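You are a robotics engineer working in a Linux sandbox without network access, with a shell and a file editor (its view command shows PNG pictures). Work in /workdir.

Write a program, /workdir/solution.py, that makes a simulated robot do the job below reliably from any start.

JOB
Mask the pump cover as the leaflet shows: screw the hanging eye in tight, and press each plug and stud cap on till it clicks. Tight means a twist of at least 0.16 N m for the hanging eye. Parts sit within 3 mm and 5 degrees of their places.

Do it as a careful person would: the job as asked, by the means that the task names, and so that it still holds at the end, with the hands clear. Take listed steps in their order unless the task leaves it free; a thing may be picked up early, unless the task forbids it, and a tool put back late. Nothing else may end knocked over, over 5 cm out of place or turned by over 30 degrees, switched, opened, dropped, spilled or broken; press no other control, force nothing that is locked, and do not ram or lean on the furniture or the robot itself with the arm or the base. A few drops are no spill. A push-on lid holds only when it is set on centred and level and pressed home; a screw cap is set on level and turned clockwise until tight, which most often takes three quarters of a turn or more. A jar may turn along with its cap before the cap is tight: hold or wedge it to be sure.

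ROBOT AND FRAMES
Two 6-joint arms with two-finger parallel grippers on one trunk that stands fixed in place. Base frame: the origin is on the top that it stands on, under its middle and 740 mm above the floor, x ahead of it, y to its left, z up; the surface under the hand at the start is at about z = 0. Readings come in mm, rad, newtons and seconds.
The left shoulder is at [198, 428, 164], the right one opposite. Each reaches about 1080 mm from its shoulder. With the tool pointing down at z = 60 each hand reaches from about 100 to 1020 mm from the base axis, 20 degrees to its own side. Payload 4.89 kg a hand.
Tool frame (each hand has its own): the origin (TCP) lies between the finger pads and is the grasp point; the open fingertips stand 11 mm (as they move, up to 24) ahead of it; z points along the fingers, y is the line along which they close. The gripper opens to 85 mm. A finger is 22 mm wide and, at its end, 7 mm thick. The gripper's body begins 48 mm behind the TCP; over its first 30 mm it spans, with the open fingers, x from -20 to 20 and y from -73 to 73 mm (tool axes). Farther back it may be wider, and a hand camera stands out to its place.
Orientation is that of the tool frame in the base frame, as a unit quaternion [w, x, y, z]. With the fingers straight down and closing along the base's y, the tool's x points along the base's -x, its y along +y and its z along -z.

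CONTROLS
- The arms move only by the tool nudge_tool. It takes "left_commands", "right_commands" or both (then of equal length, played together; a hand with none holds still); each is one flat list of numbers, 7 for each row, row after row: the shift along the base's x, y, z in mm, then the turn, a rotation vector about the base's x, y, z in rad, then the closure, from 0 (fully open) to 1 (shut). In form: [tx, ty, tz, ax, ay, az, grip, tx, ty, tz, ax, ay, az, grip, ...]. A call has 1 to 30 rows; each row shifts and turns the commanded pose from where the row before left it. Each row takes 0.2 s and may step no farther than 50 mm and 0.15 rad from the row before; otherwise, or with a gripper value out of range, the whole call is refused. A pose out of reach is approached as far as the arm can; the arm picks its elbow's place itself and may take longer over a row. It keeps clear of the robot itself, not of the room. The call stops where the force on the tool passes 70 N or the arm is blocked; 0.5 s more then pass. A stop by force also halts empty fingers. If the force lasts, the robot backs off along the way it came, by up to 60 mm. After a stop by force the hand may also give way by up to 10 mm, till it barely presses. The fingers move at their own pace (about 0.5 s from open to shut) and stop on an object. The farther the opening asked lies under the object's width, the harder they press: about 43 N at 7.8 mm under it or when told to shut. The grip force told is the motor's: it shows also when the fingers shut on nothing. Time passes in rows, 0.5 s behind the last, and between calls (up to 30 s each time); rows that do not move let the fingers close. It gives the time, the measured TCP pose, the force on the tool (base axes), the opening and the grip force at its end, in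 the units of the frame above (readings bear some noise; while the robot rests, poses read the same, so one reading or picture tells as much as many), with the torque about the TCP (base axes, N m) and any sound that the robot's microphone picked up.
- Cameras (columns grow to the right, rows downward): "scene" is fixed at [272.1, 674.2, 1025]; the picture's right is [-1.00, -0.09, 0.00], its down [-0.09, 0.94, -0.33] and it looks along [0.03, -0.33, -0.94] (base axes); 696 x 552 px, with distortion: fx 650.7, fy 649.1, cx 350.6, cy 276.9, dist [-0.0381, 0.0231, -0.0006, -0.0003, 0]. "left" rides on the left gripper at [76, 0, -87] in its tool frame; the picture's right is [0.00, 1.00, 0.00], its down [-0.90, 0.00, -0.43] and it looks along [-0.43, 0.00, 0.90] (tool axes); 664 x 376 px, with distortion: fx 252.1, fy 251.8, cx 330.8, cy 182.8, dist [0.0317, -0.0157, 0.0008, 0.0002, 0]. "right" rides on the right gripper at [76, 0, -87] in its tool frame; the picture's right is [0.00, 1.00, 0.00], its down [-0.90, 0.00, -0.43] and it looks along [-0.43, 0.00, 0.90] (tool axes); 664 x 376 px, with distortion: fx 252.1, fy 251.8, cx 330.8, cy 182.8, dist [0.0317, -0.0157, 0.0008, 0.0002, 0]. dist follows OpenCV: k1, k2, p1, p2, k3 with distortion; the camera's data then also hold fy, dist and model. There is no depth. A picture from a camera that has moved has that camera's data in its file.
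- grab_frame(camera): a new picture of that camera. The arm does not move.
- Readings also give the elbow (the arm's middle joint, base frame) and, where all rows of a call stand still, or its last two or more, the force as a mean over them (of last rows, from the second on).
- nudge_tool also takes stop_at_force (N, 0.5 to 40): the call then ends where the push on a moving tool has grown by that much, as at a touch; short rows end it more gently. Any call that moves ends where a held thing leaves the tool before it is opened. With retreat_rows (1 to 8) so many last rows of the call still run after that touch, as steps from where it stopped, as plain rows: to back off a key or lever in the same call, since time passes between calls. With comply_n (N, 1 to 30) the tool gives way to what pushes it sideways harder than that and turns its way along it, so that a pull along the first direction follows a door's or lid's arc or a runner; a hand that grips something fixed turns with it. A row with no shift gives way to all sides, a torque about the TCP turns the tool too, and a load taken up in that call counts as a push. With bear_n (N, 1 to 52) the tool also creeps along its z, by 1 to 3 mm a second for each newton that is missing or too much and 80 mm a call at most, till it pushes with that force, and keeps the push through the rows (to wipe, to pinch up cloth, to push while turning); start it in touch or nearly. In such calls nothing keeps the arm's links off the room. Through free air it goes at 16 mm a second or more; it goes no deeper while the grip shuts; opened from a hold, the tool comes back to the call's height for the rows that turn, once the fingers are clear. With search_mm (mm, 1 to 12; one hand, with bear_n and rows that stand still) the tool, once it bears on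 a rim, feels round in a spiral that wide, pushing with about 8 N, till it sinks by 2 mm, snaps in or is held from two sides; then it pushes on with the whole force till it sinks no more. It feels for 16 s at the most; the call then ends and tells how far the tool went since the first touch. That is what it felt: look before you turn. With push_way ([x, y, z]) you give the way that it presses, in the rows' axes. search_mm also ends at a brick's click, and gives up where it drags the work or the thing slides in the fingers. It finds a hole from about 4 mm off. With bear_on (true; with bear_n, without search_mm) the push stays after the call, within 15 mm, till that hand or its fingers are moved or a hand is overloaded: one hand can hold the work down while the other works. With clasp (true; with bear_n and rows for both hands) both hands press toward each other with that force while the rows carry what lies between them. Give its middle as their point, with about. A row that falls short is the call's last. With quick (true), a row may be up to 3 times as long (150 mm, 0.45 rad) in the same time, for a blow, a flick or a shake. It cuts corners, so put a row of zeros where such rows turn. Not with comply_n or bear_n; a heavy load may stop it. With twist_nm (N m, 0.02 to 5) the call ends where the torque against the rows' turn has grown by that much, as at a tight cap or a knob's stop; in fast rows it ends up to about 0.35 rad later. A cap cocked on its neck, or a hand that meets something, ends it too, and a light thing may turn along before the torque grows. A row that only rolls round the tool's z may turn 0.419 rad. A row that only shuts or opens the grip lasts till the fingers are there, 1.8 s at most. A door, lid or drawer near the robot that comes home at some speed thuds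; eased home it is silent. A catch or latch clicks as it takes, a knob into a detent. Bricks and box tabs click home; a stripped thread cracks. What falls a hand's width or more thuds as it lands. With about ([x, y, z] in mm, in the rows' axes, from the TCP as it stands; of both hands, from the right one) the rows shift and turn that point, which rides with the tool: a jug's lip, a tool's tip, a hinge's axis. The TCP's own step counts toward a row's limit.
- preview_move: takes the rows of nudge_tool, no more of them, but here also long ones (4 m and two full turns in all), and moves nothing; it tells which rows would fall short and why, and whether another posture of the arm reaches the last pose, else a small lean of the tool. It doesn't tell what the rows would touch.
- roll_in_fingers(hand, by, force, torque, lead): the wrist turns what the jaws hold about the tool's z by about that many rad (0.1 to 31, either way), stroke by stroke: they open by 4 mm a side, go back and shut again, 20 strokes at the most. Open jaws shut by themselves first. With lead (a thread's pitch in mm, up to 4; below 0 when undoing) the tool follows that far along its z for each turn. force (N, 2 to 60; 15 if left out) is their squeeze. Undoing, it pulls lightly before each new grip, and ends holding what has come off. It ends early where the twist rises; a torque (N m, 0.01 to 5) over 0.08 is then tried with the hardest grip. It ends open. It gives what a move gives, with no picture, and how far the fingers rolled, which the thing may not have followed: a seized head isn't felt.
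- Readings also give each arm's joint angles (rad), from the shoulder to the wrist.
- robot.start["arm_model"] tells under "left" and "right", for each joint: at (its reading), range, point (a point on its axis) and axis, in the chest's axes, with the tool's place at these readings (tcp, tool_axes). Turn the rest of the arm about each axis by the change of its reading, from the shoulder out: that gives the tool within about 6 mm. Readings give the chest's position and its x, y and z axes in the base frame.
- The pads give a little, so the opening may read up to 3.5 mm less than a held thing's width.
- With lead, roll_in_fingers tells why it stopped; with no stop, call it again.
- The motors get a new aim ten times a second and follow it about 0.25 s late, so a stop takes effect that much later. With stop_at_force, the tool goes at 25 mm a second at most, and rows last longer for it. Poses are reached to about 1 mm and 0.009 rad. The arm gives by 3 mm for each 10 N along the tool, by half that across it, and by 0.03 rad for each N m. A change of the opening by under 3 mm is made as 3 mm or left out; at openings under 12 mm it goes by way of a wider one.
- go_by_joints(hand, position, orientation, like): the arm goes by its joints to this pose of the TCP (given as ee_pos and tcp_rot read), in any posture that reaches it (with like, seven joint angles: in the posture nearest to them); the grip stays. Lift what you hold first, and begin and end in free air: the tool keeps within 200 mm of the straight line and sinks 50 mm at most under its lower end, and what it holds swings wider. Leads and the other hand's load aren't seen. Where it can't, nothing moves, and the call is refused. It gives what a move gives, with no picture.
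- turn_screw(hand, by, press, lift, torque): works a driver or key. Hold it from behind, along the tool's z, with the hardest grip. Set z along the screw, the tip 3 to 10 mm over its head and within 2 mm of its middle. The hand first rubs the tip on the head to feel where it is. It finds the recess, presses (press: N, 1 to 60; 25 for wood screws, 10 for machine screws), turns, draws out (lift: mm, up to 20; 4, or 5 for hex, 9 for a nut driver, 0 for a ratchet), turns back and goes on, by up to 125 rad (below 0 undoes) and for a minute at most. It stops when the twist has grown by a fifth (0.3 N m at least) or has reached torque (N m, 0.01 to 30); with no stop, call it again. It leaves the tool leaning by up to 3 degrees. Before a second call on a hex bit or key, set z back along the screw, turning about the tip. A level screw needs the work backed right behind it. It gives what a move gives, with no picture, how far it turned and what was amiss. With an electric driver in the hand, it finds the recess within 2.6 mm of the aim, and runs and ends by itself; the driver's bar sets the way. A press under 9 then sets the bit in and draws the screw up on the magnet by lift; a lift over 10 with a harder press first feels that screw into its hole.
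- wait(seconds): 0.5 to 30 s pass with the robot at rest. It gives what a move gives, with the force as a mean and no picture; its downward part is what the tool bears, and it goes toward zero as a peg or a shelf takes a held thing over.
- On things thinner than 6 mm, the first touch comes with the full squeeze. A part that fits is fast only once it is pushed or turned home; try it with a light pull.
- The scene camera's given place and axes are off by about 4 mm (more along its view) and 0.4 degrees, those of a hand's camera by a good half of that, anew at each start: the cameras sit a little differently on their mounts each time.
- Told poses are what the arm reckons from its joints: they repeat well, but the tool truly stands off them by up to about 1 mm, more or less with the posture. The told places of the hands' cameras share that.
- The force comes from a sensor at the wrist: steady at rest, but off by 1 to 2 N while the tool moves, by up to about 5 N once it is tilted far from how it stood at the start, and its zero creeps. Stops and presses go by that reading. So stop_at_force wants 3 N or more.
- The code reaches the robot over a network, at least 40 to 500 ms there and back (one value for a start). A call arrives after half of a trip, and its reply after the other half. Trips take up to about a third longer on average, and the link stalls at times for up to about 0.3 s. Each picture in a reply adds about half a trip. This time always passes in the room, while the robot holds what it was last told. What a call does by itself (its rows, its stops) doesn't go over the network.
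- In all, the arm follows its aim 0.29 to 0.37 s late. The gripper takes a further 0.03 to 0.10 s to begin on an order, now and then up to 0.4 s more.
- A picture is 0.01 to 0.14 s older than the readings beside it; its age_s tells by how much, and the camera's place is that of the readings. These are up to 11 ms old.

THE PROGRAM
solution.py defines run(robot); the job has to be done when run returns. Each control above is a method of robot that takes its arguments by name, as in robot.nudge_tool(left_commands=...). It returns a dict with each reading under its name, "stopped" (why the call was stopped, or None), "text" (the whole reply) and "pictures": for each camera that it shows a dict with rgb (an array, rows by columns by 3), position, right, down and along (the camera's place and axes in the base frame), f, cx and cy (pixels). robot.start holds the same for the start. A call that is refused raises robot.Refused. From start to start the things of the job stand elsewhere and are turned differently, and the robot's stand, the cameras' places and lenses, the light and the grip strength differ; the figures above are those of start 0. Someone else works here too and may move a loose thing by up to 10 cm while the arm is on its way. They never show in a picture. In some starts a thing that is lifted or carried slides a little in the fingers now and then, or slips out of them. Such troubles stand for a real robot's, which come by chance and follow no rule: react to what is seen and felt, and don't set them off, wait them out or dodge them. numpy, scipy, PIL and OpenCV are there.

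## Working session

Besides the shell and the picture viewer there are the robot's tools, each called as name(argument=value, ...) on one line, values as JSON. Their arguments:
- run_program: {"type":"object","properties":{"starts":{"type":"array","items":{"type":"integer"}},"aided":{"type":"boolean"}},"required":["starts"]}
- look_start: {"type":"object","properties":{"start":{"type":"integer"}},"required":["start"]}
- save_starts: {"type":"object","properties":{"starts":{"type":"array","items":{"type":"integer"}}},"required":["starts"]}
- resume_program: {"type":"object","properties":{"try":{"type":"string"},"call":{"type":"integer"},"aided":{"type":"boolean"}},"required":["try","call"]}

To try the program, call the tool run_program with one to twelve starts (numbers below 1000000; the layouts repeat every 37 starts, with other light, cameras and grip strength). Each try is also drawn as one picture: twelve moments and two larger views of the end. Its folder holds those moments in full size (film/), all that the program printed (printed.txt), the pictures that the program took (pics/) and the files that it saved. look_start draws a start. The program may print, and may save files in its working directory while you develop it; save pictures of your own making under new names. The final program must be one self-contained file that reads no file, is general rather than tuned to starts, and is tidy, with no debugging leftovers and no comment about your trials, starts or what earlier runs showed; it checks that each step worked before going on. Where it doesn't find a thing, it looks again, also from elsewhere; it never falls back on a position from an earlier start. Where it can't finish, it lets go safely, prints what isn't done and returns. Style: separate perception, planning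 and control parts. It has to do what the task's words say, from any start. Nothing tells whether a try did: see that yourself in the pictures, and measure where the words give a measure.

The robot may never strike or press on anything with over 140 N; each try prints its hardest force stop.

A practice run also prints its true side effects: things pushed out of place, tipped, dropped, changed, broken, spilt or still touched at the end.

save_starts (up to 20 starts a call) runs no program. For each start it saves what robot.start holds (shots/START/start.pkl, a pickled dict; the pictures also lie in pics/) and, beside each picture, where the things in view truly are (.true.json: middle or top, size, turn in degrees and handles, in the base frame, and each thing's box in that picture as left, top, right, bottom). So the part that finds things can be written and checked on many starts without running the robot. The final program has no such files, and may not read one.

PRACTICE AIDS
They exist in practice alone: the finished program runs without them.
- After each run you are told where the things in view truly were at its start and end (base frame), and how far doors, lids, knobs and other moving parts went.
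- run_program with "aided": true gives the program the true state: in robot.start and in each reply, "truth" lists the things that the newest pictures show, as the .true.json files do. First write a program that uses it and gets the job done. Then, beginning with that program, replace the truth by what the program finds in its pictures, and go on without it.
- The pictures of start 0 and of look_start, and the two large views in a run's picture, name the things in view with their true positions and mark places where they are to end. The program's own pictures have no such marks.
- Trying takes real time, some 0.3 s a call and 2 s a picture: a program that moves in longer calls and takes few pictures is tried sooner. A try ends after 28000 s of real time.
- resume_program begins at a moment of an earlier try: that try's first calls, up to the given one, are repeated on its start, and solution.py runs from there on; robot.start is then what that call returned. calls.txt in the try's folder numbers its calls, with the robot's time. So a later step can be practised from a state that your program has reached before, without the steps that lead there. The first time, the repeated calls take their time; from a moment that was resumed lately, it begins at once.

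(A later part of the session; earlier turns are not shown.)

```bash
cd /workdir && cat dev/src/26_parts.py dev/src/28_scene.py dev/src/30_motion.py
```

```text
# ======================================================================================
# Perception: the loose parts
# ======================================================================================

SUPPORTS = (0.0, BOARD[2], BLOCK[2])    # the heights of what a part may rest on


def sloped(azimuth, slope):
    return heading(azimuth) * np.cos(slope) + UP * np.sin(slope)


def lying_pose(kind, place, azimuth, support=0.0):
    """A part on its side, with its top end toward the azimuth."""
    return Pose(at_height(place, support + kind.rest_height), axes_from(sloped(azimuth, kind.rest_slope)))


def steel_image(view, hidden):
    """From 0 to 1, how far each pixel is brighter than the bench about it without being wood or plastic."""
    light, yellow = view.shade("light"), view.shade("yellow")
    coloured = cv2.dilate(sum(view.shade(kind.colour) > 0.5 for kind in COLOURED).astype(np.uint8), np.ones((5, 5))) > 0
    searched = (view.clear > 0) & (view.covered_by(view.links + hidden, 1) == 0)
    if not searched.any():
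        return np.full_like(light, np.nan)
    unlike_wood = np.clip((0.24 - yellow + np.quantile(yellow[searched], 0.3)) / 0.09, 0, 1)
    gaps = cv2.dilate((~searched | ~(unlike_wood > 0.5)).astype(np.uint8), np.ones((3, 3)))
    bench = cv2.inpaint((np.nan_to_num(light[::4, ::4]) * 10).astype(np.uint8), gaps[::4, ::4].copy(), 2, cv2.INPAINT_NS)
    bench = cv2.medianBlur(bench, int(14 * view.focal[0] / max(view.camera.p[2], 120)) | 1)
    excess = light - cv2.resize(bench, light.shape[::-1]).astype(np.float32) / 10
    return np.where(searched, np.clip(excess / 1.3, 0, 1) * unlike_wood * ~coloured, np.nan).astype(np.float32)


def part_images(views, kind, hidden):
    return {view: steel_image(view, hidden) for view in views} if kind is EYE else shades_of(views, kind.colour, hidden)


def rough_pose(images, kind, seed):
    """The pose near a seed in which a part matches best: (score, pose)."""
    ways = [UP] + [sloped(a, rad(s)) for s, count in ((0, 14), (30, 14), (60, 8)) for a in around(count)]
    if kind is EYE:
        places = np.vstack([grid(at_height(seed, z), 14 + z / 3, 5) for z in range(7, 56, 7)])
        rings = best_matches(images, ring_pattern(), places, np.array([axes_from(way) for way in ways]) @ turn(-EY * np.pi / 2), 6, 12)
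        starts = [best_matches(images, part_pattern(kind), ring.p[None], ring.R @ turn(np.outer(around(20), EX)))[0] for ring in rings]
    else:
        places = np.vstack([grid(at_height(seed, kind.rest_height + z), 15, 5) for z in (0, 6, 12, 21, 36)])
        core = Pattern(kind.colour, np.array([(r * s, 45 * s) for s in heading(around(8)) for r in (0, 4)]))
        middles = np.array([pose.p for pose in best_matches(images, core, places, np.eye(3)[None], 12)])
        starts = best_matches(images, part_pattern(kind, 3), middles, np.array([axes_from(s * way) for way in ways for s in (-1, 1)]), 4, 16)
    lying = np.array([lying_pose(kind, seed, a).R for a in around(24)])
    starts += best_matches(images, part_pattern(kind, 3), grid(at_height(seed, kind.rest_height), 15, 3), lying)
    spread = np.array([2, 2, 2, 0.15, 0.15, 0.15])
    return max((climb(images, part_pattern(kind), pose, spread) for pose in starts), key=lambda pair: pair[0])


def resting(kind, pose):
    """The stable pose that is close to this one; None if there is none."""
    slope = np.arcsin(np.clip(pose.axis[2], -1, 1))
    if kind is not EYE and abs(slope) > rad(85):
        return Pose(pose.p, axes_from(UP * np.sign(slope)))
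    for support in SUPPORTS:
        lying = lying_pose(kind, pose.p, azimuth_of(pose.axis), support)
        if (abs(lying.p[2] - pose.p[2]) < 2.5 and abs(slope - kind.rest_slope) < rad(6)
                and (kind is not EYE or abs(pose.R[2, 1]) < 0.12)):
            return lying
    return None


def seam_depth(views, pose):
    """How clearly the dark seam near a cap's closed end shows where this pose has it."""
    heights, valleys = CAP_SEAM + np.arange(-2, 2.1, 0.25), []
    for view in views:
        arc = CAP.radius_at(CAP_SEAM) * heading(azimuth_of(pose.local(view.camera.p)) + np.linspace(-0.9, 0.9, 13))
        light = view.sample(view.shade("light"), view.project(pose(heights[:, None, None] * UP + arc)))
        valleys.append(np.nan_to_num((light[:-10] + light[10:]) / 2 - light[5:-5]).clip(-0.3, 0.3).mean(1))
    return float(np.mean(valleys, 0).max())


def end_for_end(pose):
    return pose @ Pose(np.zeros(3), turn(EX * np.pi))


def fit_either_way(views, kind, pose, hiders):
    """Fits a part from a rough pose, whichever way round it lies."""
    starts = [pose] if kind is EYE else [pose, end_for_end(pose)]
    fits = [fit_freely(views, kind, start, (3.5, 3, 2, 1.5), hiders) for start in starts]
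    return max(fits, key=lambda fit: fit.support + (1.5 * seam_depth(views, fit.pose) if kind is CAP else 0))


def find_parts(views, kind, hidden, hiders, within):
    """The parts of a kind at the places that within accepts, best first. What is hidden is not searched."""
    images, found, tried = part_images(views, kind, hidden), [], []
    for _ in range(16):
        seeds = [seed for seed in blob_places(images, kind.rest_height + 5, 150 if kind is EYE else 110)
                 if within(seed) and all(norm(seed - other) > 12 for other in tried)]
        if not seeds:
            break
        seed = max(seeds, key=lambda s: sum(np.exp(-norm(s - other) / 10) for other in seeds))
        score, pose = rough_pose(images, kind, seed)
        enough = score > (0.25 if kind is EYE else 0.4)
        if not enough or norm(pose.p - seed) > 12:
            tried.append(seed)
        if enough:
            fit = fit_either_way(views, kind, pose, hiders)
            found.append(Part(kind, resting(kind, fit.pose) or fit.pose, fit.support, score))
            for view, image in images.items():
                image *= 1 - view.covered_by(found[-1].solids(), 1)
    return sorted(found, key=lambda part: -part.likeness)


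def still_there(view, part, hiders):
    """Whether a picture shows a part where it was found; true also if too little of it is in sight."""
    fit = fit_freely([view], part.kind, part.pose, (2.5, 1.5), hiders, 1.0, 0.04)
    return fit.seen < 30 or (fit.support > 0.45 * part.support and fit.pose.gap(part.pose)[0] < 3)


def seen_in_hand(view, held):
    """The part in the fingers, with its pose in the tool frame as a picture shows it; it may have slid or swung."""
    expected, across = view.tool @ held.pose, view.tool.R[:, 1]
    pivot = view.tool(UP * (tip_reach(view.opening) - 6))
    slack = [1.5, 1.0, 1.5, 0.06, 0.1, 0.06]

    def fitted(swing, slide):
        swung = turn(across * swing)
        start = Pose(pivot + swung @ (expected.p - pivot) - UP * slide, swung @ expected.R)
        return fit_part([view], held.kind, start, slack, (3, 2, 1.5, 1), frame=view.tool.R)

    fit = fitted(0, 0)
    if fit.support < 0.85 * held.support:
        other = max((fitted(*change) for change in product((0, -0.25, 0.25), (0, 4, 8))), key=lambda each: each.support)
        fit = other if other.support > fit.support + 0.1 else fit
    return replace(held, pose=view.tool.inverse() @ fit.pose, support=fit.support)


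# ======================================================================================
# Perception: what is known of the bench
# ======================================================================================

def solids_of(parts):
    return [solid for part in parts for solid in part.solids()]


def seated_pose(cover, seat, depth, yaw=0.0):
    """A part, upright, with its lower end that far past the mouth of its seat."""
    return cover @ Pose(np.add(seat.mouth, UP * (seat.kind.foot - depth)), turn(UP * yaw))


class Scene:
    """The bench runs askew past the near arm, on the side that the fixed camera watches; a wall is behind it."""
    FRONT, WALL = -340.0, 480.0

    def __init__(self, start):
        camera = start["pictures"]["scene"]
        (_, y, z), (_, dy, dz) = camera["position"], camera["along"]
        side = 1 if y + dy * (100 - z) / dz > 0 else -1
        self.near_side, self.far_side = ("left", "right")[::side]
        self.along, self.back = unit([1, side, 0]), unit([1, -side, 0])
        self.cover = self.leaflet = None
        self.holders = []   # as solids
        self.loose = []     # the parts that are still to be fitted
        self.fitted = {}    # the parts that are home, by their seats
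        self.whole = False  # whether the last survey still holds

    def place(self, along, back, z=0.0):
        return np.multiply.outer(along, self.along) + np.multiply.outer(back, self.back) + UP * z

    def places(self, alongs, backs):
        return self.place(*np.meshgrid(alongs, backs)).reshape(-1, 3)

    def strip(self, front, back, top, start=-2000.0):
        """A solid that runs along the bench."""
        ends = self.place(np.array([start, 2000]), 0.0) @ np.cross(UP, self.back)
        return box((front, back), ends, (0, top)).moved(flat_pose(0, 0, azimuth_of(self.back)))

    def on_bench(self, point):
        return -250 < point @ self.along < 950 and self.FRONT + 20 < point @ self.back < 380

    def free_seats(self, kind):
        return [seat for seat in SEATS if seat.kind is kind and seat not in self.fitted]

    def loose_of(self, kind):
        return [part for part in self.loose if part.kind is kind]

    def cover_solids(self):
        return moved(COVER_SOLIDS, self.cover) + solids_of(self.fitted.values()) if self.cover else []

    def solids(self, without=None):
        """All that an arm has to keep clear of; a generous guess stands in for what has not been found."""
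        solids = [BENCH, self.strip(self.WALL, 900, 2000)] + POST_SOLIDS + self.holders + self.cover_solids()
        if self.leaflet:
            solids += moved(LEAFLET_SOLIDS, self.leaflet)
        else:
            solids += [self.strip(160, self.WALL, 150, 30), self.strip(230, self.WALL, 280, 30)]
        if not self.whole:
            solids.append(self.strip(self.FRONT, self.WALL, 70))
        return solids + solids_of(part for part in self.loose if part is not without)

    def hiders(self):
        return self.cover_solids() + self.holders

    def spot_cover(self, views):
        score, pose = find_cover(views, self.places(np.arange(0, 800, 4), np.arange(-240, 240, 4)))
        if score < 0.45:
            raise Failure("the cover was not found")
        self.cover = pose

    def spot_leaflet(self, views):
        score, pose = find_leaflet(views, self.places(np.arange(100, 700, 16), np.arange(100, 340, 12)), self.back)
        self.leaflet = pose if score > 0.3 else None

    def spot_holders(self, views):
        woods = blob_places(shades_of(views, "wood", self._unsearched()), 16, 6000)
        seeds, self.holders = thinned(filter(self.on_bench, woods), 25), []
        for pattern, solids in ((block_pattern, BLOCK_SOLIDS), (board_pattern, BOARD_SOLIDS)):
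            score, pose = find_holder(views, pattern, seeds)
            if score > 0.4:
                self.holders += moved(solids, pose)
                seeds = [seed for seed in seeds if norm(seed - pose.p) > 60]

    def refit_cover(self, views):
        """Follows the cover if it has been pushed a little."""
        fit = fit_cover(views, self.cover, (5, 3, 2, 1.5, 1), solids_of(self.fitted.values()))
        if fit.support < 0.3:
            self.whole = False
            raise Failure("the cover is not where it was")
        if fit.pose.gap(self.cover)[0] + 100 * fit.pose.gap(self.cover)[1] > 0.8:
            self.move_cover(fit.pose)

    def move_cover(self, pose):
        change = at_bench(pose) @ self.cover.inverse()
        self.fitted = {seat: replace(part, pose=change @ part.pose) for seat, part in self.fitted.items()}
        self.cover = at_bench(pose)

    def _unsearched(self):
        grown = [replace(solid, radius=solid.radius + 15) for solid in POST_SOLIDS]
        return grown + (moved(LEAFLET_SOLIDS, self.leaflet) if self.leaflet else []) + solids_of(self.fitted.values())

    def review(self, views, middle=None, radius=120.0):
        """Searches the views for loose parts, about a place or all over; what is found displaces older beliefs."""
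        def within(point):
            return self.on_bench(point) and (middle is None or norm((point - middle)[:2]) < radius)

        for kind in (EYE, *COLOURED):
            wanted = len(self.free_seats(kind))
            hidden = self._unsearched() + (self.cover_solids() if kind is EYE else [])
            found = find_parts(views, kind, hidden, self.hiders(), within) if wanted else []
            older = [part for part in self.loose_of(kind) if middle is not None
                     and all(norm(part.pose.p - other.pose.p) > 12 for other in found)]
            parts = found + sorted(older, key=lambda part: within(part.pose.p))
            if kind is EYE:     # other things may look like it, so the next best guesses are kept too
                parts, wanted = sorted(parts, key=lambda part: -part.likeness), 3 * wanted
            self.loose = [part for part in self.loose if part.kind is not kind] + parts[:wanted]

    def seat_under(self, part):
        """The free seat that a part stands in, if any."""
        for seat in self.free_seats(part.kind):
            offset = part.pose.p - seated_pose(self.cover, seat, seat.depth).p
            if norm(offset[:2]) < 3.5 and offset[2] < seat.depth - 2 and angle_between(part.pose.axis, UP) < rad(14):
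                return seat
        return None

    def is_home(self, seat, part):
        home = seated_pose(self.cover, seat, seat.depth + seat.travel)
        return part is not None and norm(part.pose.p - home.p) < 2.8 and angle_between(part.pose.axis, UP) < rad(6)

    def standing_part(self, views, seat, pose):
        """The part that the views show about a pose in its seat; None if they do not show it standing there."""
        others = [solid for solid in self.hiders() if solid.distance(pose.p) > 0]
        fit = fit_freely(views, seat.kind, pose, (4, 3, 2, 1.5), others, 2.0, 0.06)
        part = Part(seat.kind, fit.pose, fit.support, 1.0)
        return part if fit.support > (0.2 if seat.kind is EYE else 0.45) else None

    def spots(self, near):
        """Clear places on the bench for laying a part down, those on the way from a place to the cover first."""
        places = self.places(np.arange(50, 800, 25), np.arange(-200, 200, 25))
        room = np.min([solid.distance(places + UP * 10) for solid in self.solids()[1:]], 0)
        way = norm(places - near, axis=1) + norm(places - self.cover.p, axis=1) - 3 * np.minimum(room, 110)
        return thinned([places[k] for k in np.argsort(way) if room[k] > 55], 70)
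# ======================================================================================
# Planning: free space
# ======================================================================================

class Space:
    """Tells where one arm can go among given solids, with a given opening and maybe a part in hand.

    Rooms are least distances, one for each of a row of poses; they are capped, and below zero in a collision.
    """
    LINK_MARGIN, SELF_MARGIN, CAP = 15.0, 36.0, 40.0

    def __init__(self, chain, solids, opening, held=None):
        self.chain, self.solids, self.opening = chain, solids, opening
        self.poses = Pose.row([solid.pose for solid in solids])
        self.halves, self.radii = np.array([solid.half for solid in solids]), np.array([solid.radius for solid in solids])
        self.hand = hand_balls(round(opening))
        if held is not None:
            balls = part_balls(held.kind)
            self.hand = np.vstack([self.hand, np.c_[held.pose(balls[:, :3]), balls[:, 3]]])

    def _room(self, points, radii, cap=CAP):
        room, middles = np.full(len(points), cap), points.mean(1)
        spans = (norm(points - middles[:, None], axis=-1) + radii).max(1)
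        local = np.einsum("nsi,sij->nsj", middles[:, None] - self.poses.p, self.poses.R)
        near = prism_distance(local, self.halves, self.radii) - spans[:, None] < cap
        for k in np.flatnonzero(near.any(0)):
            room[near[:, k]] = np.minimum(room[near[:, k]], (self.solids[k].distance(points[near[:, k]]) - radii).min(1))
        return room

    @staticmethod
    def _placed(tools, balls):
        return tools.p[:, None] + balls[:, :3] @ np.swapaxes(tools.R, 1, 2), balls[:, 3]

    def pad_room(self, tools, cap=CAP):
        return self._room(*self._placed(tools, self.hand[self.hand[:, 2] > -15]), cap)

    def body_room(self, tools, cap=CAP):
        return self._room(*self._placed(tools, self.hand[self.hand[:, 2] <= -15]), cap)

    def hand_room(self, tools, cap=CAP):
        return np.minimum(self.pad_room(tools, cap), self.body_room(tools, cap))

    def link_room(self, q):
        """The room of the arm's links beyond their margins, from the solids and from each other."""
        tools, links = self.chain.frames(q)

        def string(chosen):
            shares = [np.linspace(0, 1, 2 + int(norm(b[0] - a[0]) / 40))[:, None] for a, b, _ in chosen]
            return (np.concatenate([a[:, None] + s * (b - a)[:, None] for (a, b, _), s in zip(chosen, shares)], 1),
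                    np.concatenate([np.full(len(s), r) for (_, _, r), s in zip(chosen, shares)]))

        def off_link(link, points, radii):
            a, b, radius = link
            along = (b - a)[:, None]
            share = np.clip(dot(points - a[:, None], along) / dot(along, along), 0, 1)
            return (norm(points - a[:, None] - share[..., None] * along, axis=-1) - radii - radius).min(1)

        hand = self._placed(tools, self.hand[(self.hand[:, 3] >= 4) & (self.hand[:, 2] > -180)])
        gaps = [off_link(link, *hand) for link in links[:6]] + [off_link(link, *string(links[6:])) for link in links[:4]]
        room = np.minimum(self._room(*string(links[2:])) - self.LINK_MARGIN, np.min(gaps, 0) - self.SELF_MARGIN)
        return np.where(self.chain.allowed(q), room, -100.0)

    def room(self, q):
        """The room of the whole arm, for rows of joint angles."""
        links = self.link_room(q)
        return np.minimum(self.hand_room(self.chain.frames(q)[0]), np.where(links < 0, links, np.inf))

    def shaft_room(self, tools, height):
        """The room of the whole arm as the tool goes from each pose straight up by a height."""
        low, high = self.chain.joints(tools), self.chain.joints(tools.shifted(UP * height))
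        room = np.where(np.abs(high - low).max(1) < 1.5, self.hand_room(tools, 15.0), -100.0)
        for q in (low, high, self.chain.joints(tools.shifted(UP * height / 3))):
            if (room > 0).any():
                room[room > 0] = np.minimum(room[room > 0], self.room(q[room > 0]))
        return room

    def _free(self, a, b, margin):
        """Whether the straight way in joint space keeps the margin, which tapers off at tight ends."""
        count = 2 + int(np.abs(b - a).max() / 0.05)
        shares = np.linspace(0, 1, count)
        if count > 12 and self.room(a + shares[3:-3:4, None] * (b - a)).min() < min(0, *self.room([a, b])) - 1:
            return False
        room = self.room(a + shares[:, None] * (b - a))
        steps = np.arange(count)
        wanted = np.minimum(margin, np.minimum(room[0] - 1 + 2 * steps, room[-1] - 1 + 2 * steps[::-1]))
        return bool((room >= wanted).all())

    def route(self, start, goal, margin=15.0):
        """Joint waypoints from start to goal: straight if free, else the shortest found by one or two detours."""
        if self._free(start, goal, margin):
            return [start, goal]
        rng = np.random.default_rng(0)
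        vias = []
        for spread in np.repeat([0.15, 0.3, 0.5, 0.8], 60):
            via = start + rng.uniform(-0.1, 1.1, 6 if spread > 0.2 else 1) * (goal - start) + rng.normal(0, spread, 6) * [0.7, 0.6, 0.6, 0.7, 0.5, 1]
            vias.append(via - [0, 0.1, 0.3, 0.4, 0, 0] * rng.uniform(0, 1.5, 1))
        vias = np.array(vias)
        vias = vias[self.room(vias) > margin]
        vias = vias[np.argsort(norm(vias - start, axis=1) + norm(vias - goal, axis=1))]
        from_start, to_goal = [], []
        for via in vias[:60]:
            first, second = self._free(start, via, margin), self._free(via, goal, margin)
            if first and second:
                return [start, via, goal]
            from_start += [via] * first
            to_goal += [via] * second
        for a, b in product(from_start[:8], to_goal[:8]):
            if self._free(a, b, margin):
                return [start, a, b, goal]
        raise Failure("no free way for the arm")


def camera_pose(place, axes):
    """The tool pose with these axes that brings the camera to a place."""
    return Pose(place - axes @ CAMERA_IN_TOOL.p, axes)


def viewpoints(space, start, target, distance, count, variety=0.0):
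    """Joint angles from which the camera sees a target, over the fingertips, from well spread directions.

    With variety the hand is also turned differently from view to view.
    """
    options = list(product(around(12), rad([-12, 18, 48]), (-0.45, 0, 0.45), (1, 1.3, 1.7)))
    axes, farther = np.array([pointing_down(*option[:2]) for option in options]), np.array(options)[:, 3]
    offsets = np.array([R @ [-0.3, aside, 0.954] * distance * far for R, (_, _, aside, far) in zip(axes, options)])
    joints = space.chain.joints(camera_pose(target - offsets, axes))
    lines = target - offsets[:, None] * np.linspace(0.2, 1, 12)[:, None]
    hidden = np.min([solid.distance(lines).min(1) for solid in space.solids + space.chain.solids(start)[:2]], 0) < 8
    merit = np.where(space.room(joints) > 20, 0.0, -np.inf) - 0.6 * (farther - 1) - 1.5 * hidden
    sights, chosen = unit(offsets), []
    for _ in range(count):
        gain = merit - 0.08 * np.abs(joints - (joints[chosen[-1]] if chosen else start)).max(1)
        if chosen:
            gain += np.arccos(np.clip(sights @ sights[chosen].T, -1, 1)).min(1).clip(0, 0.7)
            gain += variety * norm(axes[:, None] - axes[chosen], axis=(2, 3)).min(1)
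        else:
            gain -= np.arccos(-sights[:, 2].clip(-1, 1))
        if not np.isfinite(gain.max()):
            raise Failure("no place to look from")
        chosen.append(int(gain.argmax()))
    return list(joints[chosen])
```

```bash
cd /workdir && cat dev/src/32_plan.py dev/src/34_planner.py dev/src/40_arm.py
```

```text
# ======================================================================================
# Planning: grasps, and places for the part in hand
# ======================================================================================

CLEARANCE = 1.2     # that the fingers keep from what a part rests on
HOVER = 45.0        # above a grasp or a place; the hand comes and goes straight up and down by this much
RELEASE = 10.0      # by how much the fingers open to let go
MOST_SLANT = rad(70)
TILTS = rad([0, 12, 24, 32, 39, 45, 50])
GRIP_HEIGHTS = {LARGE_PLUG: (12,), SMALL_PLUG: (9, 12), CAP: (3, 6.5)}


@dataclass(frozen=True, eq=False)
class Pinch:
    """A line through a part along which the pads can hold it, and the pieces of it that they must miss."""
    point: np.ndarray
    across: np.ndarray
    width: float
    merit: float = 0.0
    avoid: tuple = ()


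@dataclass(frozen=True, eq=False)
class Grasp:
    tool: Pose
    held: Part      # with its pose in the tool frame
    width: float
    opening: float
    merit: float


@dataclass(frozen=True, eq=False)
class Placing:
    tool: Pose
    opening: float
    merit: float
    seat: Seat = None   # None for a place on the bench


def true_pinches(part):
    """Pinches that keep a part as it lies and leave its lower end free."""
    kind, pose = part.kind, part.pose
    if kind is EYE:
        shank, highest = tuple(part.solids()[1:]), unit(UP - pose.R[:, 0] * pose.R[2, 0])
        found = [Pinch(pose.p, pose.R @ [0, np.cos(swing), np.sin(swing)], kind.girth, -3 * abs(swing), shank)
                 for swing in rad([0, -22, 22, -45, 45])]
        found += [Pinch(pose.p + 7 * highest, pose.R[:, 0], 2 * RING_TUBE, 1, shank)]
    else:
        standing = abs(pose.axis[2]) > 0.95
        lines = unit(np.cross(heading(around(24)[:12]) if standing else UP[None], pose.axis))
        found = [Pinch(pose(UP * height), line, kind.girth) for line in lines for height in GRIP_HEIGHTS[kind]]
    return [pinch for pinch in found if abs(pinch.across[2]) < 0.65]


def makeshift_pinches(part):
    """Level pinches that do to lift a part out of a tight place, though it may turn in them."""
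    kind, pose = part.kind, part.pose
    middle, way = pose(UP * (kind.top - kind.foot) / 2), azimuth_of(pose.axis)
    length = (kind.top + kind.foot) * norm(pose.axis[:2])
    if kind is EYE:
        lowest = min(pose(UP * RING_RADIUS)[2], pose(-UP * kind.foot)[2])
        return [Pinch(at_height(middle, lowest), heading(way + skew), length + 2, -4 * abs(skew)) for skew in rad([0, -12, 12])]
    return [Pinch(middle + shift * pose.axis, heading(way + np.pi / 2), kind.girth) for shift in (0, -5, -10)] + [
        Pinch(middle, heading(way + skew), length * np.cos(skew) + kind.girth * abs(np.sin(skew)), -1 - abs(np.sin(2 * skew)))
        for skew in rad(np.arange(-75, 76, 15))]


def raised_clear(spaces, tools, way):
    """Tool poses, moved along way as far as the pads need for their clearance."""
    for _ in range(3):
        lack = CLEARANCE - np.min([space.pad_room(tools, CLEARANCE) for space in spaces], 0)
        tools = tools.shifted(np.outer(lack, way))
    return tools


def grasps(chain, solids, part, pinches):
    """The grasps at these pinches that have room among the solids, best first."""
    found = []
    for pinch, gap in product(pinches, (6.0, 3.0)):
        opened, shut = (Space(chain, solids + list(pinch.avoid), pinch.width + 2 * more) for more in (gap, 0))
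        tip, down = tip_reach(pinch.width), unit(pinch.across * pinch.across[2] - UP)
        turns = [axes_from(down, side * pinch.across) @ turn(EY * tilt) for side in (-1, 1) for tilt in np.r_[TILTS, -TILTS[1:]]]
        tools = Pose.row([Pose(pinch.point - axes @ [x, 0, tip - 8], axes) for axes in turns for x in (0, -3, 3, -6, 6)])
        tools = raised_clear([opened, shut], tools, -down)
        x, _, z = (tools.inverse() @ Pose(pinch.point)).p.T
        overlap = np.minimum(PAD_HALF_WIDTH - np.abs(x), tip - z)
        free = np.minimum(opened.hand_room(tools, CLEARANCE), shut.hand_room(tools, CLEARANCE)) > CLEARANCE - 0.3
        merits = np.where(free & (overlap > 2.2), np.minimum(overlap, 4) + 0.15 * overlap, -np.inf).reshape(len(turns), -1)
        tools, merits = tools[merits.argmax(1) + np.arange(len(turns)) * merits.shape[1]], merits.max(1)
        merits += pinch.merit + 0.4 * gap + 0.2 * opened.body_room(tools, 10.0) - 0.5 * np.arccos(-tools.axis[:, 2].clip(-1, 1))
        merits += 0.08 * opened.link_room(chain.joints(tools)).clip(0, 15)
        for k in np.flatnonzero(np.isfinite(merits) & (opened.shaft_room(tools, HOVER) > CLEARANCE - 0.3)):
            held = replace(part, pose=tools[k].inverse() @ part.pose)
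            found.append(Grasp(tools[k], held, pinch.width, opened.opening, merits[k]))
    return sorted(found, key=lambda grasp: -grasp.merit)


def slant_of(held):
    """By how much the hand leans when the part in it stands upright."""
    return angle_between(held.pose.axis, -UP)


def seatings(chain, solids, held, width, cover, seats):
    """The ways to stand the part in hand in one of the seats, best first."""
    space, options = Space(chain, solids, width + RELEASE), list(product(seats, around(24)))
    tools = Pose.row([seated_pose(cover, seat, seat.entry, yaw) for seat, yaw in options]) @ held.pose.inverse()
    room = space.shaft_room(tools, HOVER)
    merits = 0.5 * np.minimum(room, 4) + 0.2 * space.body_room(tools, 12.0) + 0.05 * space.link_room(chain.joints(tools)).clip(0, 20)
    return [Placing(tools[k], space.opening, merits[k], options[k][0]) for k in np.argsort(-merits) if room[k] > 1.5]


def direct_grasps(chain, solids, candidates, cover, seats):
    """Those of the grasps from which the part can be stood in a seat, rated with that in mind, best first."""
    found = []
    for grasp in [grasp for grasp in candidates if slant_of(grasp.held) <= MOST_SLANT][:24]:
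        placings = seatings(chain, solids, grasp.held, grasp.width, cover, seats)
        if placings:
            ease = placings[0].merit + 0.04 * min(len(placings), 12) - 2 * max(slant_of(grasp.held) - 1, 0)
            found.append(replace(grasp, merit=grasp.merit + ease))
    return sorted(found, key=lambda grasp: -grasp.merit)


def lay_down(held, width):
    """How the part in hand is let go over the origin: (tool pose, its rest pose, its fall); None if it would fall far."""
    kind = held.kind
    rests = [lying_pose(kind, np.zeros(3), 0.0) @ Pose(np.zeros(3), turn(UP * spin)) for spin in around(2 if kind is EYE else 72)]
    rests = Pose.row(rests + [Pose(UP * kind.foot)] * (kind is LARGE_PLUG))
    tools = rests @ held.pose.inverse()
    falls = np.maximum(CLEARANCE - Space(None, [BENCH], width).hand_room(tools), 0)
    best = np.argmin(falls + 10 * tools.axis[:, 2] + 10 * np.abs(tools.R[:, 2, 1]) - 10 * rests.axis[:, 2])
    return (tools[best].shifted(UP * falls[best]), rests[best], falls[best]) if falls[best] < 12 else None


def layings(chain, solids, held, width, spots):
    """Ways to put the part in hand down at one of the spots, with how it then rests; the first spots first."""
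    space, way = Space(chain, solids, width + RELEASE), lay_down(held, width)
    for spot in spots if way else []:
        tool, rest, fall = way
        shifts = Pose.row([Pose(at_height(spot, 0), turn(UP * yaw)) for yaw in around(12)])
        tools = shifts @ tool
        roomy = (space.shaft_room(tools.shifted(UP), HOVER) > CLEARANCE) & (space.link_room(chain.joints(tools)) > 10)
        for k in np.flatnonzero(roomy):
            yield Placing(tools[k], space.opening, -fall), Part(held.kind, shifts[k] @ rest)


def pressings(chain, solids, top):
    """Tool poses with the middle of the shut fingertips on a point, best first; they lean only where they must."""
    options = list(product(rad([0, 8, -8, 16, -16, 24, -24]), around(24)))
    axes = np.array([pointing_down(azimuth, tilt) for tilt, azimuth in options])
    tools, space = Pose(top - axes[:, :, 2] * tip_reach(0), axes), Space(chain, solids, 0)
    room = np.minimum(space.shaft_room(tools.shifted(-3 * UP), HOVER), space.link_room(chain.joints(tools)))
    merits = 0.1 * np.minimum(room, 10) - 10 * np.abs(np.array(options)[:, 0])
    return [Placing(tools[k], 0.0, merits[k]) for k in np.argsort(-merits) if room[k] > 1.5]


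@dataclass(frozen=True, eq=False)
class Sweep:
    """The clockwise strokes of an upright hand on the eye: each ends at the azimuth `end`."""
    end: float
    stroke: float
    merit: float


EYE_OPENING = 44.0      # in which the ring turns freely
EYE_GRIP = 50.0 + tip_reach(2 * RING_TUBE)      # the TCP's height while it turns the eye


def sweeps(chain, solids, axis):
    """Half turns about an upright axis, or else quarter turns, best first."""
    azimuths, space, found = around(48), Space(chain, solids, EYE_OPENING), []
    tools = Pose.row([Pose(at_height(axis, EYE_GRIP), pointing_down(azimuth)) for azimuth in azimuths])
    joints = chain.joints(tools)
    room = np.where(space.shaft_room(tools, HOVER) > 1, np.minimum(space.link_room(joints), 12), -1)
    for count, bonus in ((24, 6), (12, 0)):
        for first in range(48):
            run = np.arange(first, first + count + 1) % 48
            if room[run].min() > 0 and np.abs(np.diff(joints[run, 5])).max() < 1:
                found.append(Sweep(azimuths[first], azimuths[count], room[run].min() + bonus - np.abs(joints[run, 5]).max()))
    return sorted(found, key=lambda sweep: -sweep.merit)


# ======================================================================================
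# Planning: which arm does what
# ======================================================================================

@dataclass(frozen=True, eq=False)
class Transfer:
    """A part's way to a seat or, if not direct, to a place on the bench where it can be taken better."""
    chain: Chain
    part: Part
    grasp: Grasp
    direct: bool


class Planner:
    """Plans for either arm while the other one is parked. The near arm has the first turn."""
    PARKING = np.array([[2.36, -0.1, 0.7, 0.6, np.pi / 2, 0], [1.0, -0.4, 1.0, 0.6, np.pi / 2, 0]])

    def __init__(self, scene, chains):
        self.scene, self.chains, self.parking = scene, chains, dict(zip(chains, self.PARKING))
        self.failed = []    # tool poses that did not work out

    def _solids(self, chain, without=None):
        other, = (other for other in self.chains if other is not chain)
        return self.scene.solids(without) + other.solids(self.parking[other])

    def _untried(self, options):
        return [option for option in options
                if not any(way < 10 and swing < 0.15 for way, swing in map(option.tool.gap, self.failed))]

    def _direct(self, chain, part, pinches, without):
        solids, scene = self._solids(chain, without), self.scene
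        candidates = self._untried(grasps(chain, solids, part, pinches))
        return direct_grasps(chain, solids, candidates, scene.cover, scene.free_seats(part.kind))

    def _seater(self, kind):
        """The first arm that can bring a well held part of this kind to a free seat."""
        held = Part(kind, Pose(UP * 16, axes_from((-1, 0, -1))))
        for chain in self.chains:
            if len(seatings(chain, self._solids(chain), held, kind.girth, self.scene.cover, self.scene.free_seats(kind))) > 1:
                return chain
        return self.chains[0]

    def laying(self, chain, held, width, near, without=None):
        """The place to put a held part down from which it is best taken to a seat; None if there is none."""
        seater, rated = self._seater(held.kind), []
        spots = sorted(self.scene.spots(near), key=lambda spot: norm((spot - seater.shoulder)[:2]) < 340)
        for placing, part in islice(layings(chain, self._solids(chain, without), held, width, spots), 48):
            if self._untried([placing]):
                onward = self._direct(seater, part, true_pinches(part)[:2], without)
                rated.append(replace(placing, merit=placing.merit + (onward[0].merit if onward else -20)))
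            if sum(placing.merit > 0 for placing in rated) == 6:
                break
        return max(rated, key=lambda placing: placing.merit, default=None)

    def _direct_transfer(self, chain, parts):
        found = [Transfer(chain, part, grasp, True) for part in parts for grasp in self._direct(chain, part, true_pinches(part), part)]
        return max(found, key=lambda plan: plan.grasp.merit, default=None)

    def _relay(self, chain, parts, pinches):
        found = [Transfer(chain, part, grasp, False) for part in parts
                 for grasp in self._untried(grasps(chain, self._solids(chain, part), part, pinches(part)))]
        found.sort(key=lambda plan: -plan.grasp.merit)
        return next((plan for plan in found if lay_down(plan.grasp.held, plan.grasp.width)), None)

    def transfer(self, parts, chains):
        """The easiest next move for one of these parts, with one of these arms."""
        near, far = self.chains
        for chain, pinches in ((self._seater(parts[0].kind), None), (near, true_pinches), (far, None), (far, true_pinches),
                               (near, makeshift_pinches), (far, makeshift_pinches)):
            plan = chain in chains and (self._relay(chain, parts, pinches) if pinches else self._direct_transfer(chain, parts))
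            if plan:
                return plan
        raise Failure(f"no way to take the {parts[0].kind.name}")

    def seating(self, chain, held, width):
        scene = self.scene
        for placing in self._untried(seatings(chain, self._solids(chain), held, width, scene.cover, scene.free_seats(held.kind))):
            return placing
        raise Failure(f"no way to seat the {held.kind.name} as it is held")

    def pressing(self, part, chains):
        """(chain, placing) for pressing on a standing part; the first arm that need hardly lean is taken."""
        found = []
        for chain in chains:
            found += [(chain, placing) for placing in self._untried(pressings(chain, self._solids(chain, part), part.pose(UP * part.kind.top)))[:1]]
            if found and found[-1][1].merit > -1.5:
                break
        if not found:
            raise Failure(f"no way to press the {part.kind.name}")
        return max(found, key=lambda pair: pair[1].merit)

    def sweep(self, eye, chains):
        """(chain, sweep) for turning the eye; the first arm that has good room is taken."""
        found = []
        for chain in chains:
            found += [(chain, sweep) for sweep in sweeps(chain, self._solids(chain, eye), eye.pose.p)[:1]]
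            if found and found[-1][1].merit > 4:
                break
        if not found:
            raise Failure("no room to turn the hanging eye")
        return max(found, key=lambda pair: pair[1].merit)


# ======================================================================================
# Control: one arm
# ======================================================================================

class Link:
    """The line to the robot; keeps its newest readings and counts the clicks that it hears."""

    def __init__(self, robot):
        self.robot, self.reading, self.clicks = robot, robot.start, 0

    def ask(self, control, **arguments):
        try:
            reply = getattr(self.robot, control)(**arguments)
        except self.robot.Refused as refusal:
            raise Failure(f"{control} was refused: {refusal}") from refusal
        self.clicks += any(line.startswith("heard") and ("snap" in line or "click" in line) for line in reply["text"].splitlines())
        return reply

    def call(self, control, **arguments):
        self.reading = self.ask(control, **arguments)
        return self.reading


class Arm:
    """Moves of one arm. Each starts from the measured pose, so errors do not add up."""
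    STEP, TURN_STEP, MOST_ROWS = 45.0, 0.14, 30

    def __init__(self, link, side):
        self.link, self.side = link, side
        self.chain = Chain(side, link.robot.start)
        self.mount = Mount()
        self.asked = FULL_OPENING

    def _read(self, name):
        return np.array(self.link.reading[f"{self.side}_{name}"], float)

    @property
    def pose(self):
        return Pose(self._read("ee_pos"), Rotation.from_quat(np.roll(self._read("tcp_rot"), -1)).as_matrix())

    @property
    def joints(self):
        return np.delete(self._read("joint angles"), 2)

    @property
    def force(self):
        return self._read("ft_force")

    @property
    def twist(self):
        return float(self._read("moment")[2])

    @property
    def opening(self):
        return float(self._read("gripper_width"))

    def look(self):
        picture = self.link.ask("grab_frame", camera=self.side)["pictures"][self.side]
        return View(picture, self.mount, self.pose, self.opening, self.chain.solids(self.joints)[:4])

    def _rows(self, steps):
        closure = np.clip(1 - self.asked / FULL_OPENING, 0, 1)
        return {f"{self.side}_commands": [float(x) for step in steps for x in (*step, closure)]}

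    @staticmethod
    def _steps(poses):
        return [(*(b.p - a.p), *turn_vector(b.R @ a.R.T)) for a, b in zip(poses, poses[1:])]

    def send(self, steps, **options):
        """Plays steps (shift, turn); tells whether a touch or a twist that the options ask for has ended them."""
        for first in range(0, len(steps), self.MOST_ROWS):
            reply = self.link.call("nudge_tool", **self._rows(steps[first:first + self.MOST_ROWS]), **options)
            stop = reply["stopped"] or ("out of reach" if "out of reach" in reply["text"] else None)
            if stop and "left the tool" in stop:
                raise Failure("the part slipped out of the fingers")
            if stop and (not options or stop == "out of reach"):
                raise Failure(f"a move fell short: {stop}")
            if stop:
                return True
        return False

    def through(self, poses, **options):
        return self.send(self._steps(poses), **options)

    def glide(self, goal, step=STEP, **options):
        """Goes straight to a pose; tells whether a touch or a twist has ended that."""
        start = self.pose
        way, swing = start.gap(goal)
        count = int(max(way / step, swing / self.TURN_STEP)) + 1
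        return self.through([start.toward(goal, k / count) for k in range(count + 1)], **options)

    def settle(self, goal, tolerance=0.35):
        """Works off what the last move left of the way to a pose."""
        for _ in range(3):
            way, swing = self.pose.gap(goal)
            if way < tolerance and swing < 0.012:
                return
            self.glide(goal)

    def rise(self, height):
        self.glide(self.pose.shifted(UP * height), step=15)

    def follow(self, waypoints, then=()):
        """Goes along straight lines in joint space, if the robot says that it can, and could then go on to further poses."""
        poses = [self.chain.pose(waypoints[0])]
        for a, b in zip(waypoints, waypoints[1:]):
            tools = self.chain.frames(np.linspace(a, b, 200))[0]
            swings = Rotation.from_matrix(tools.R[1:] @ np.swapaxes(tools.R[:-1], 1, 2)).magnitude()
            effort = np.cumsum(np.maximum.reduce([norm(np.diff(tools.p, axis=0), axis=1) / self.STEP, swings / self.TURN_STEP,
                                                  np.full(199, np.abs(b - a).max() / 199 / 0.2)]) + 1e-9)
            count = int(effort[-1]) + 1
            shares = np.interp(np.arange(1, count + 1) / count * effort[-1], effort, np.arange(1, 200) / 199)
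            poses += [self.chain.pose(a + share * (b - a)) for share in shares]
        samples = [poses[k] for k in np.unique(np.linspace(0, len(poses) - 1, self.MOST_ROWS - len(then)).round().astype(int))]
        if "every row is in reach" not in self.link.ask("preview_move", **self._rows(self._steps(samples + list(then))))["text"]:
            raise Failure("the way is out of the arm's reach")
        self.through(poses)

    def set_opening(self, opening):
        self.asked = opening
        self.send([np.zeros(6)])

    def rest(self):
        """Stands still for a moment, which steadies the readings of force and twist."""
        self.link.call("wait", seconds=0.5)
```

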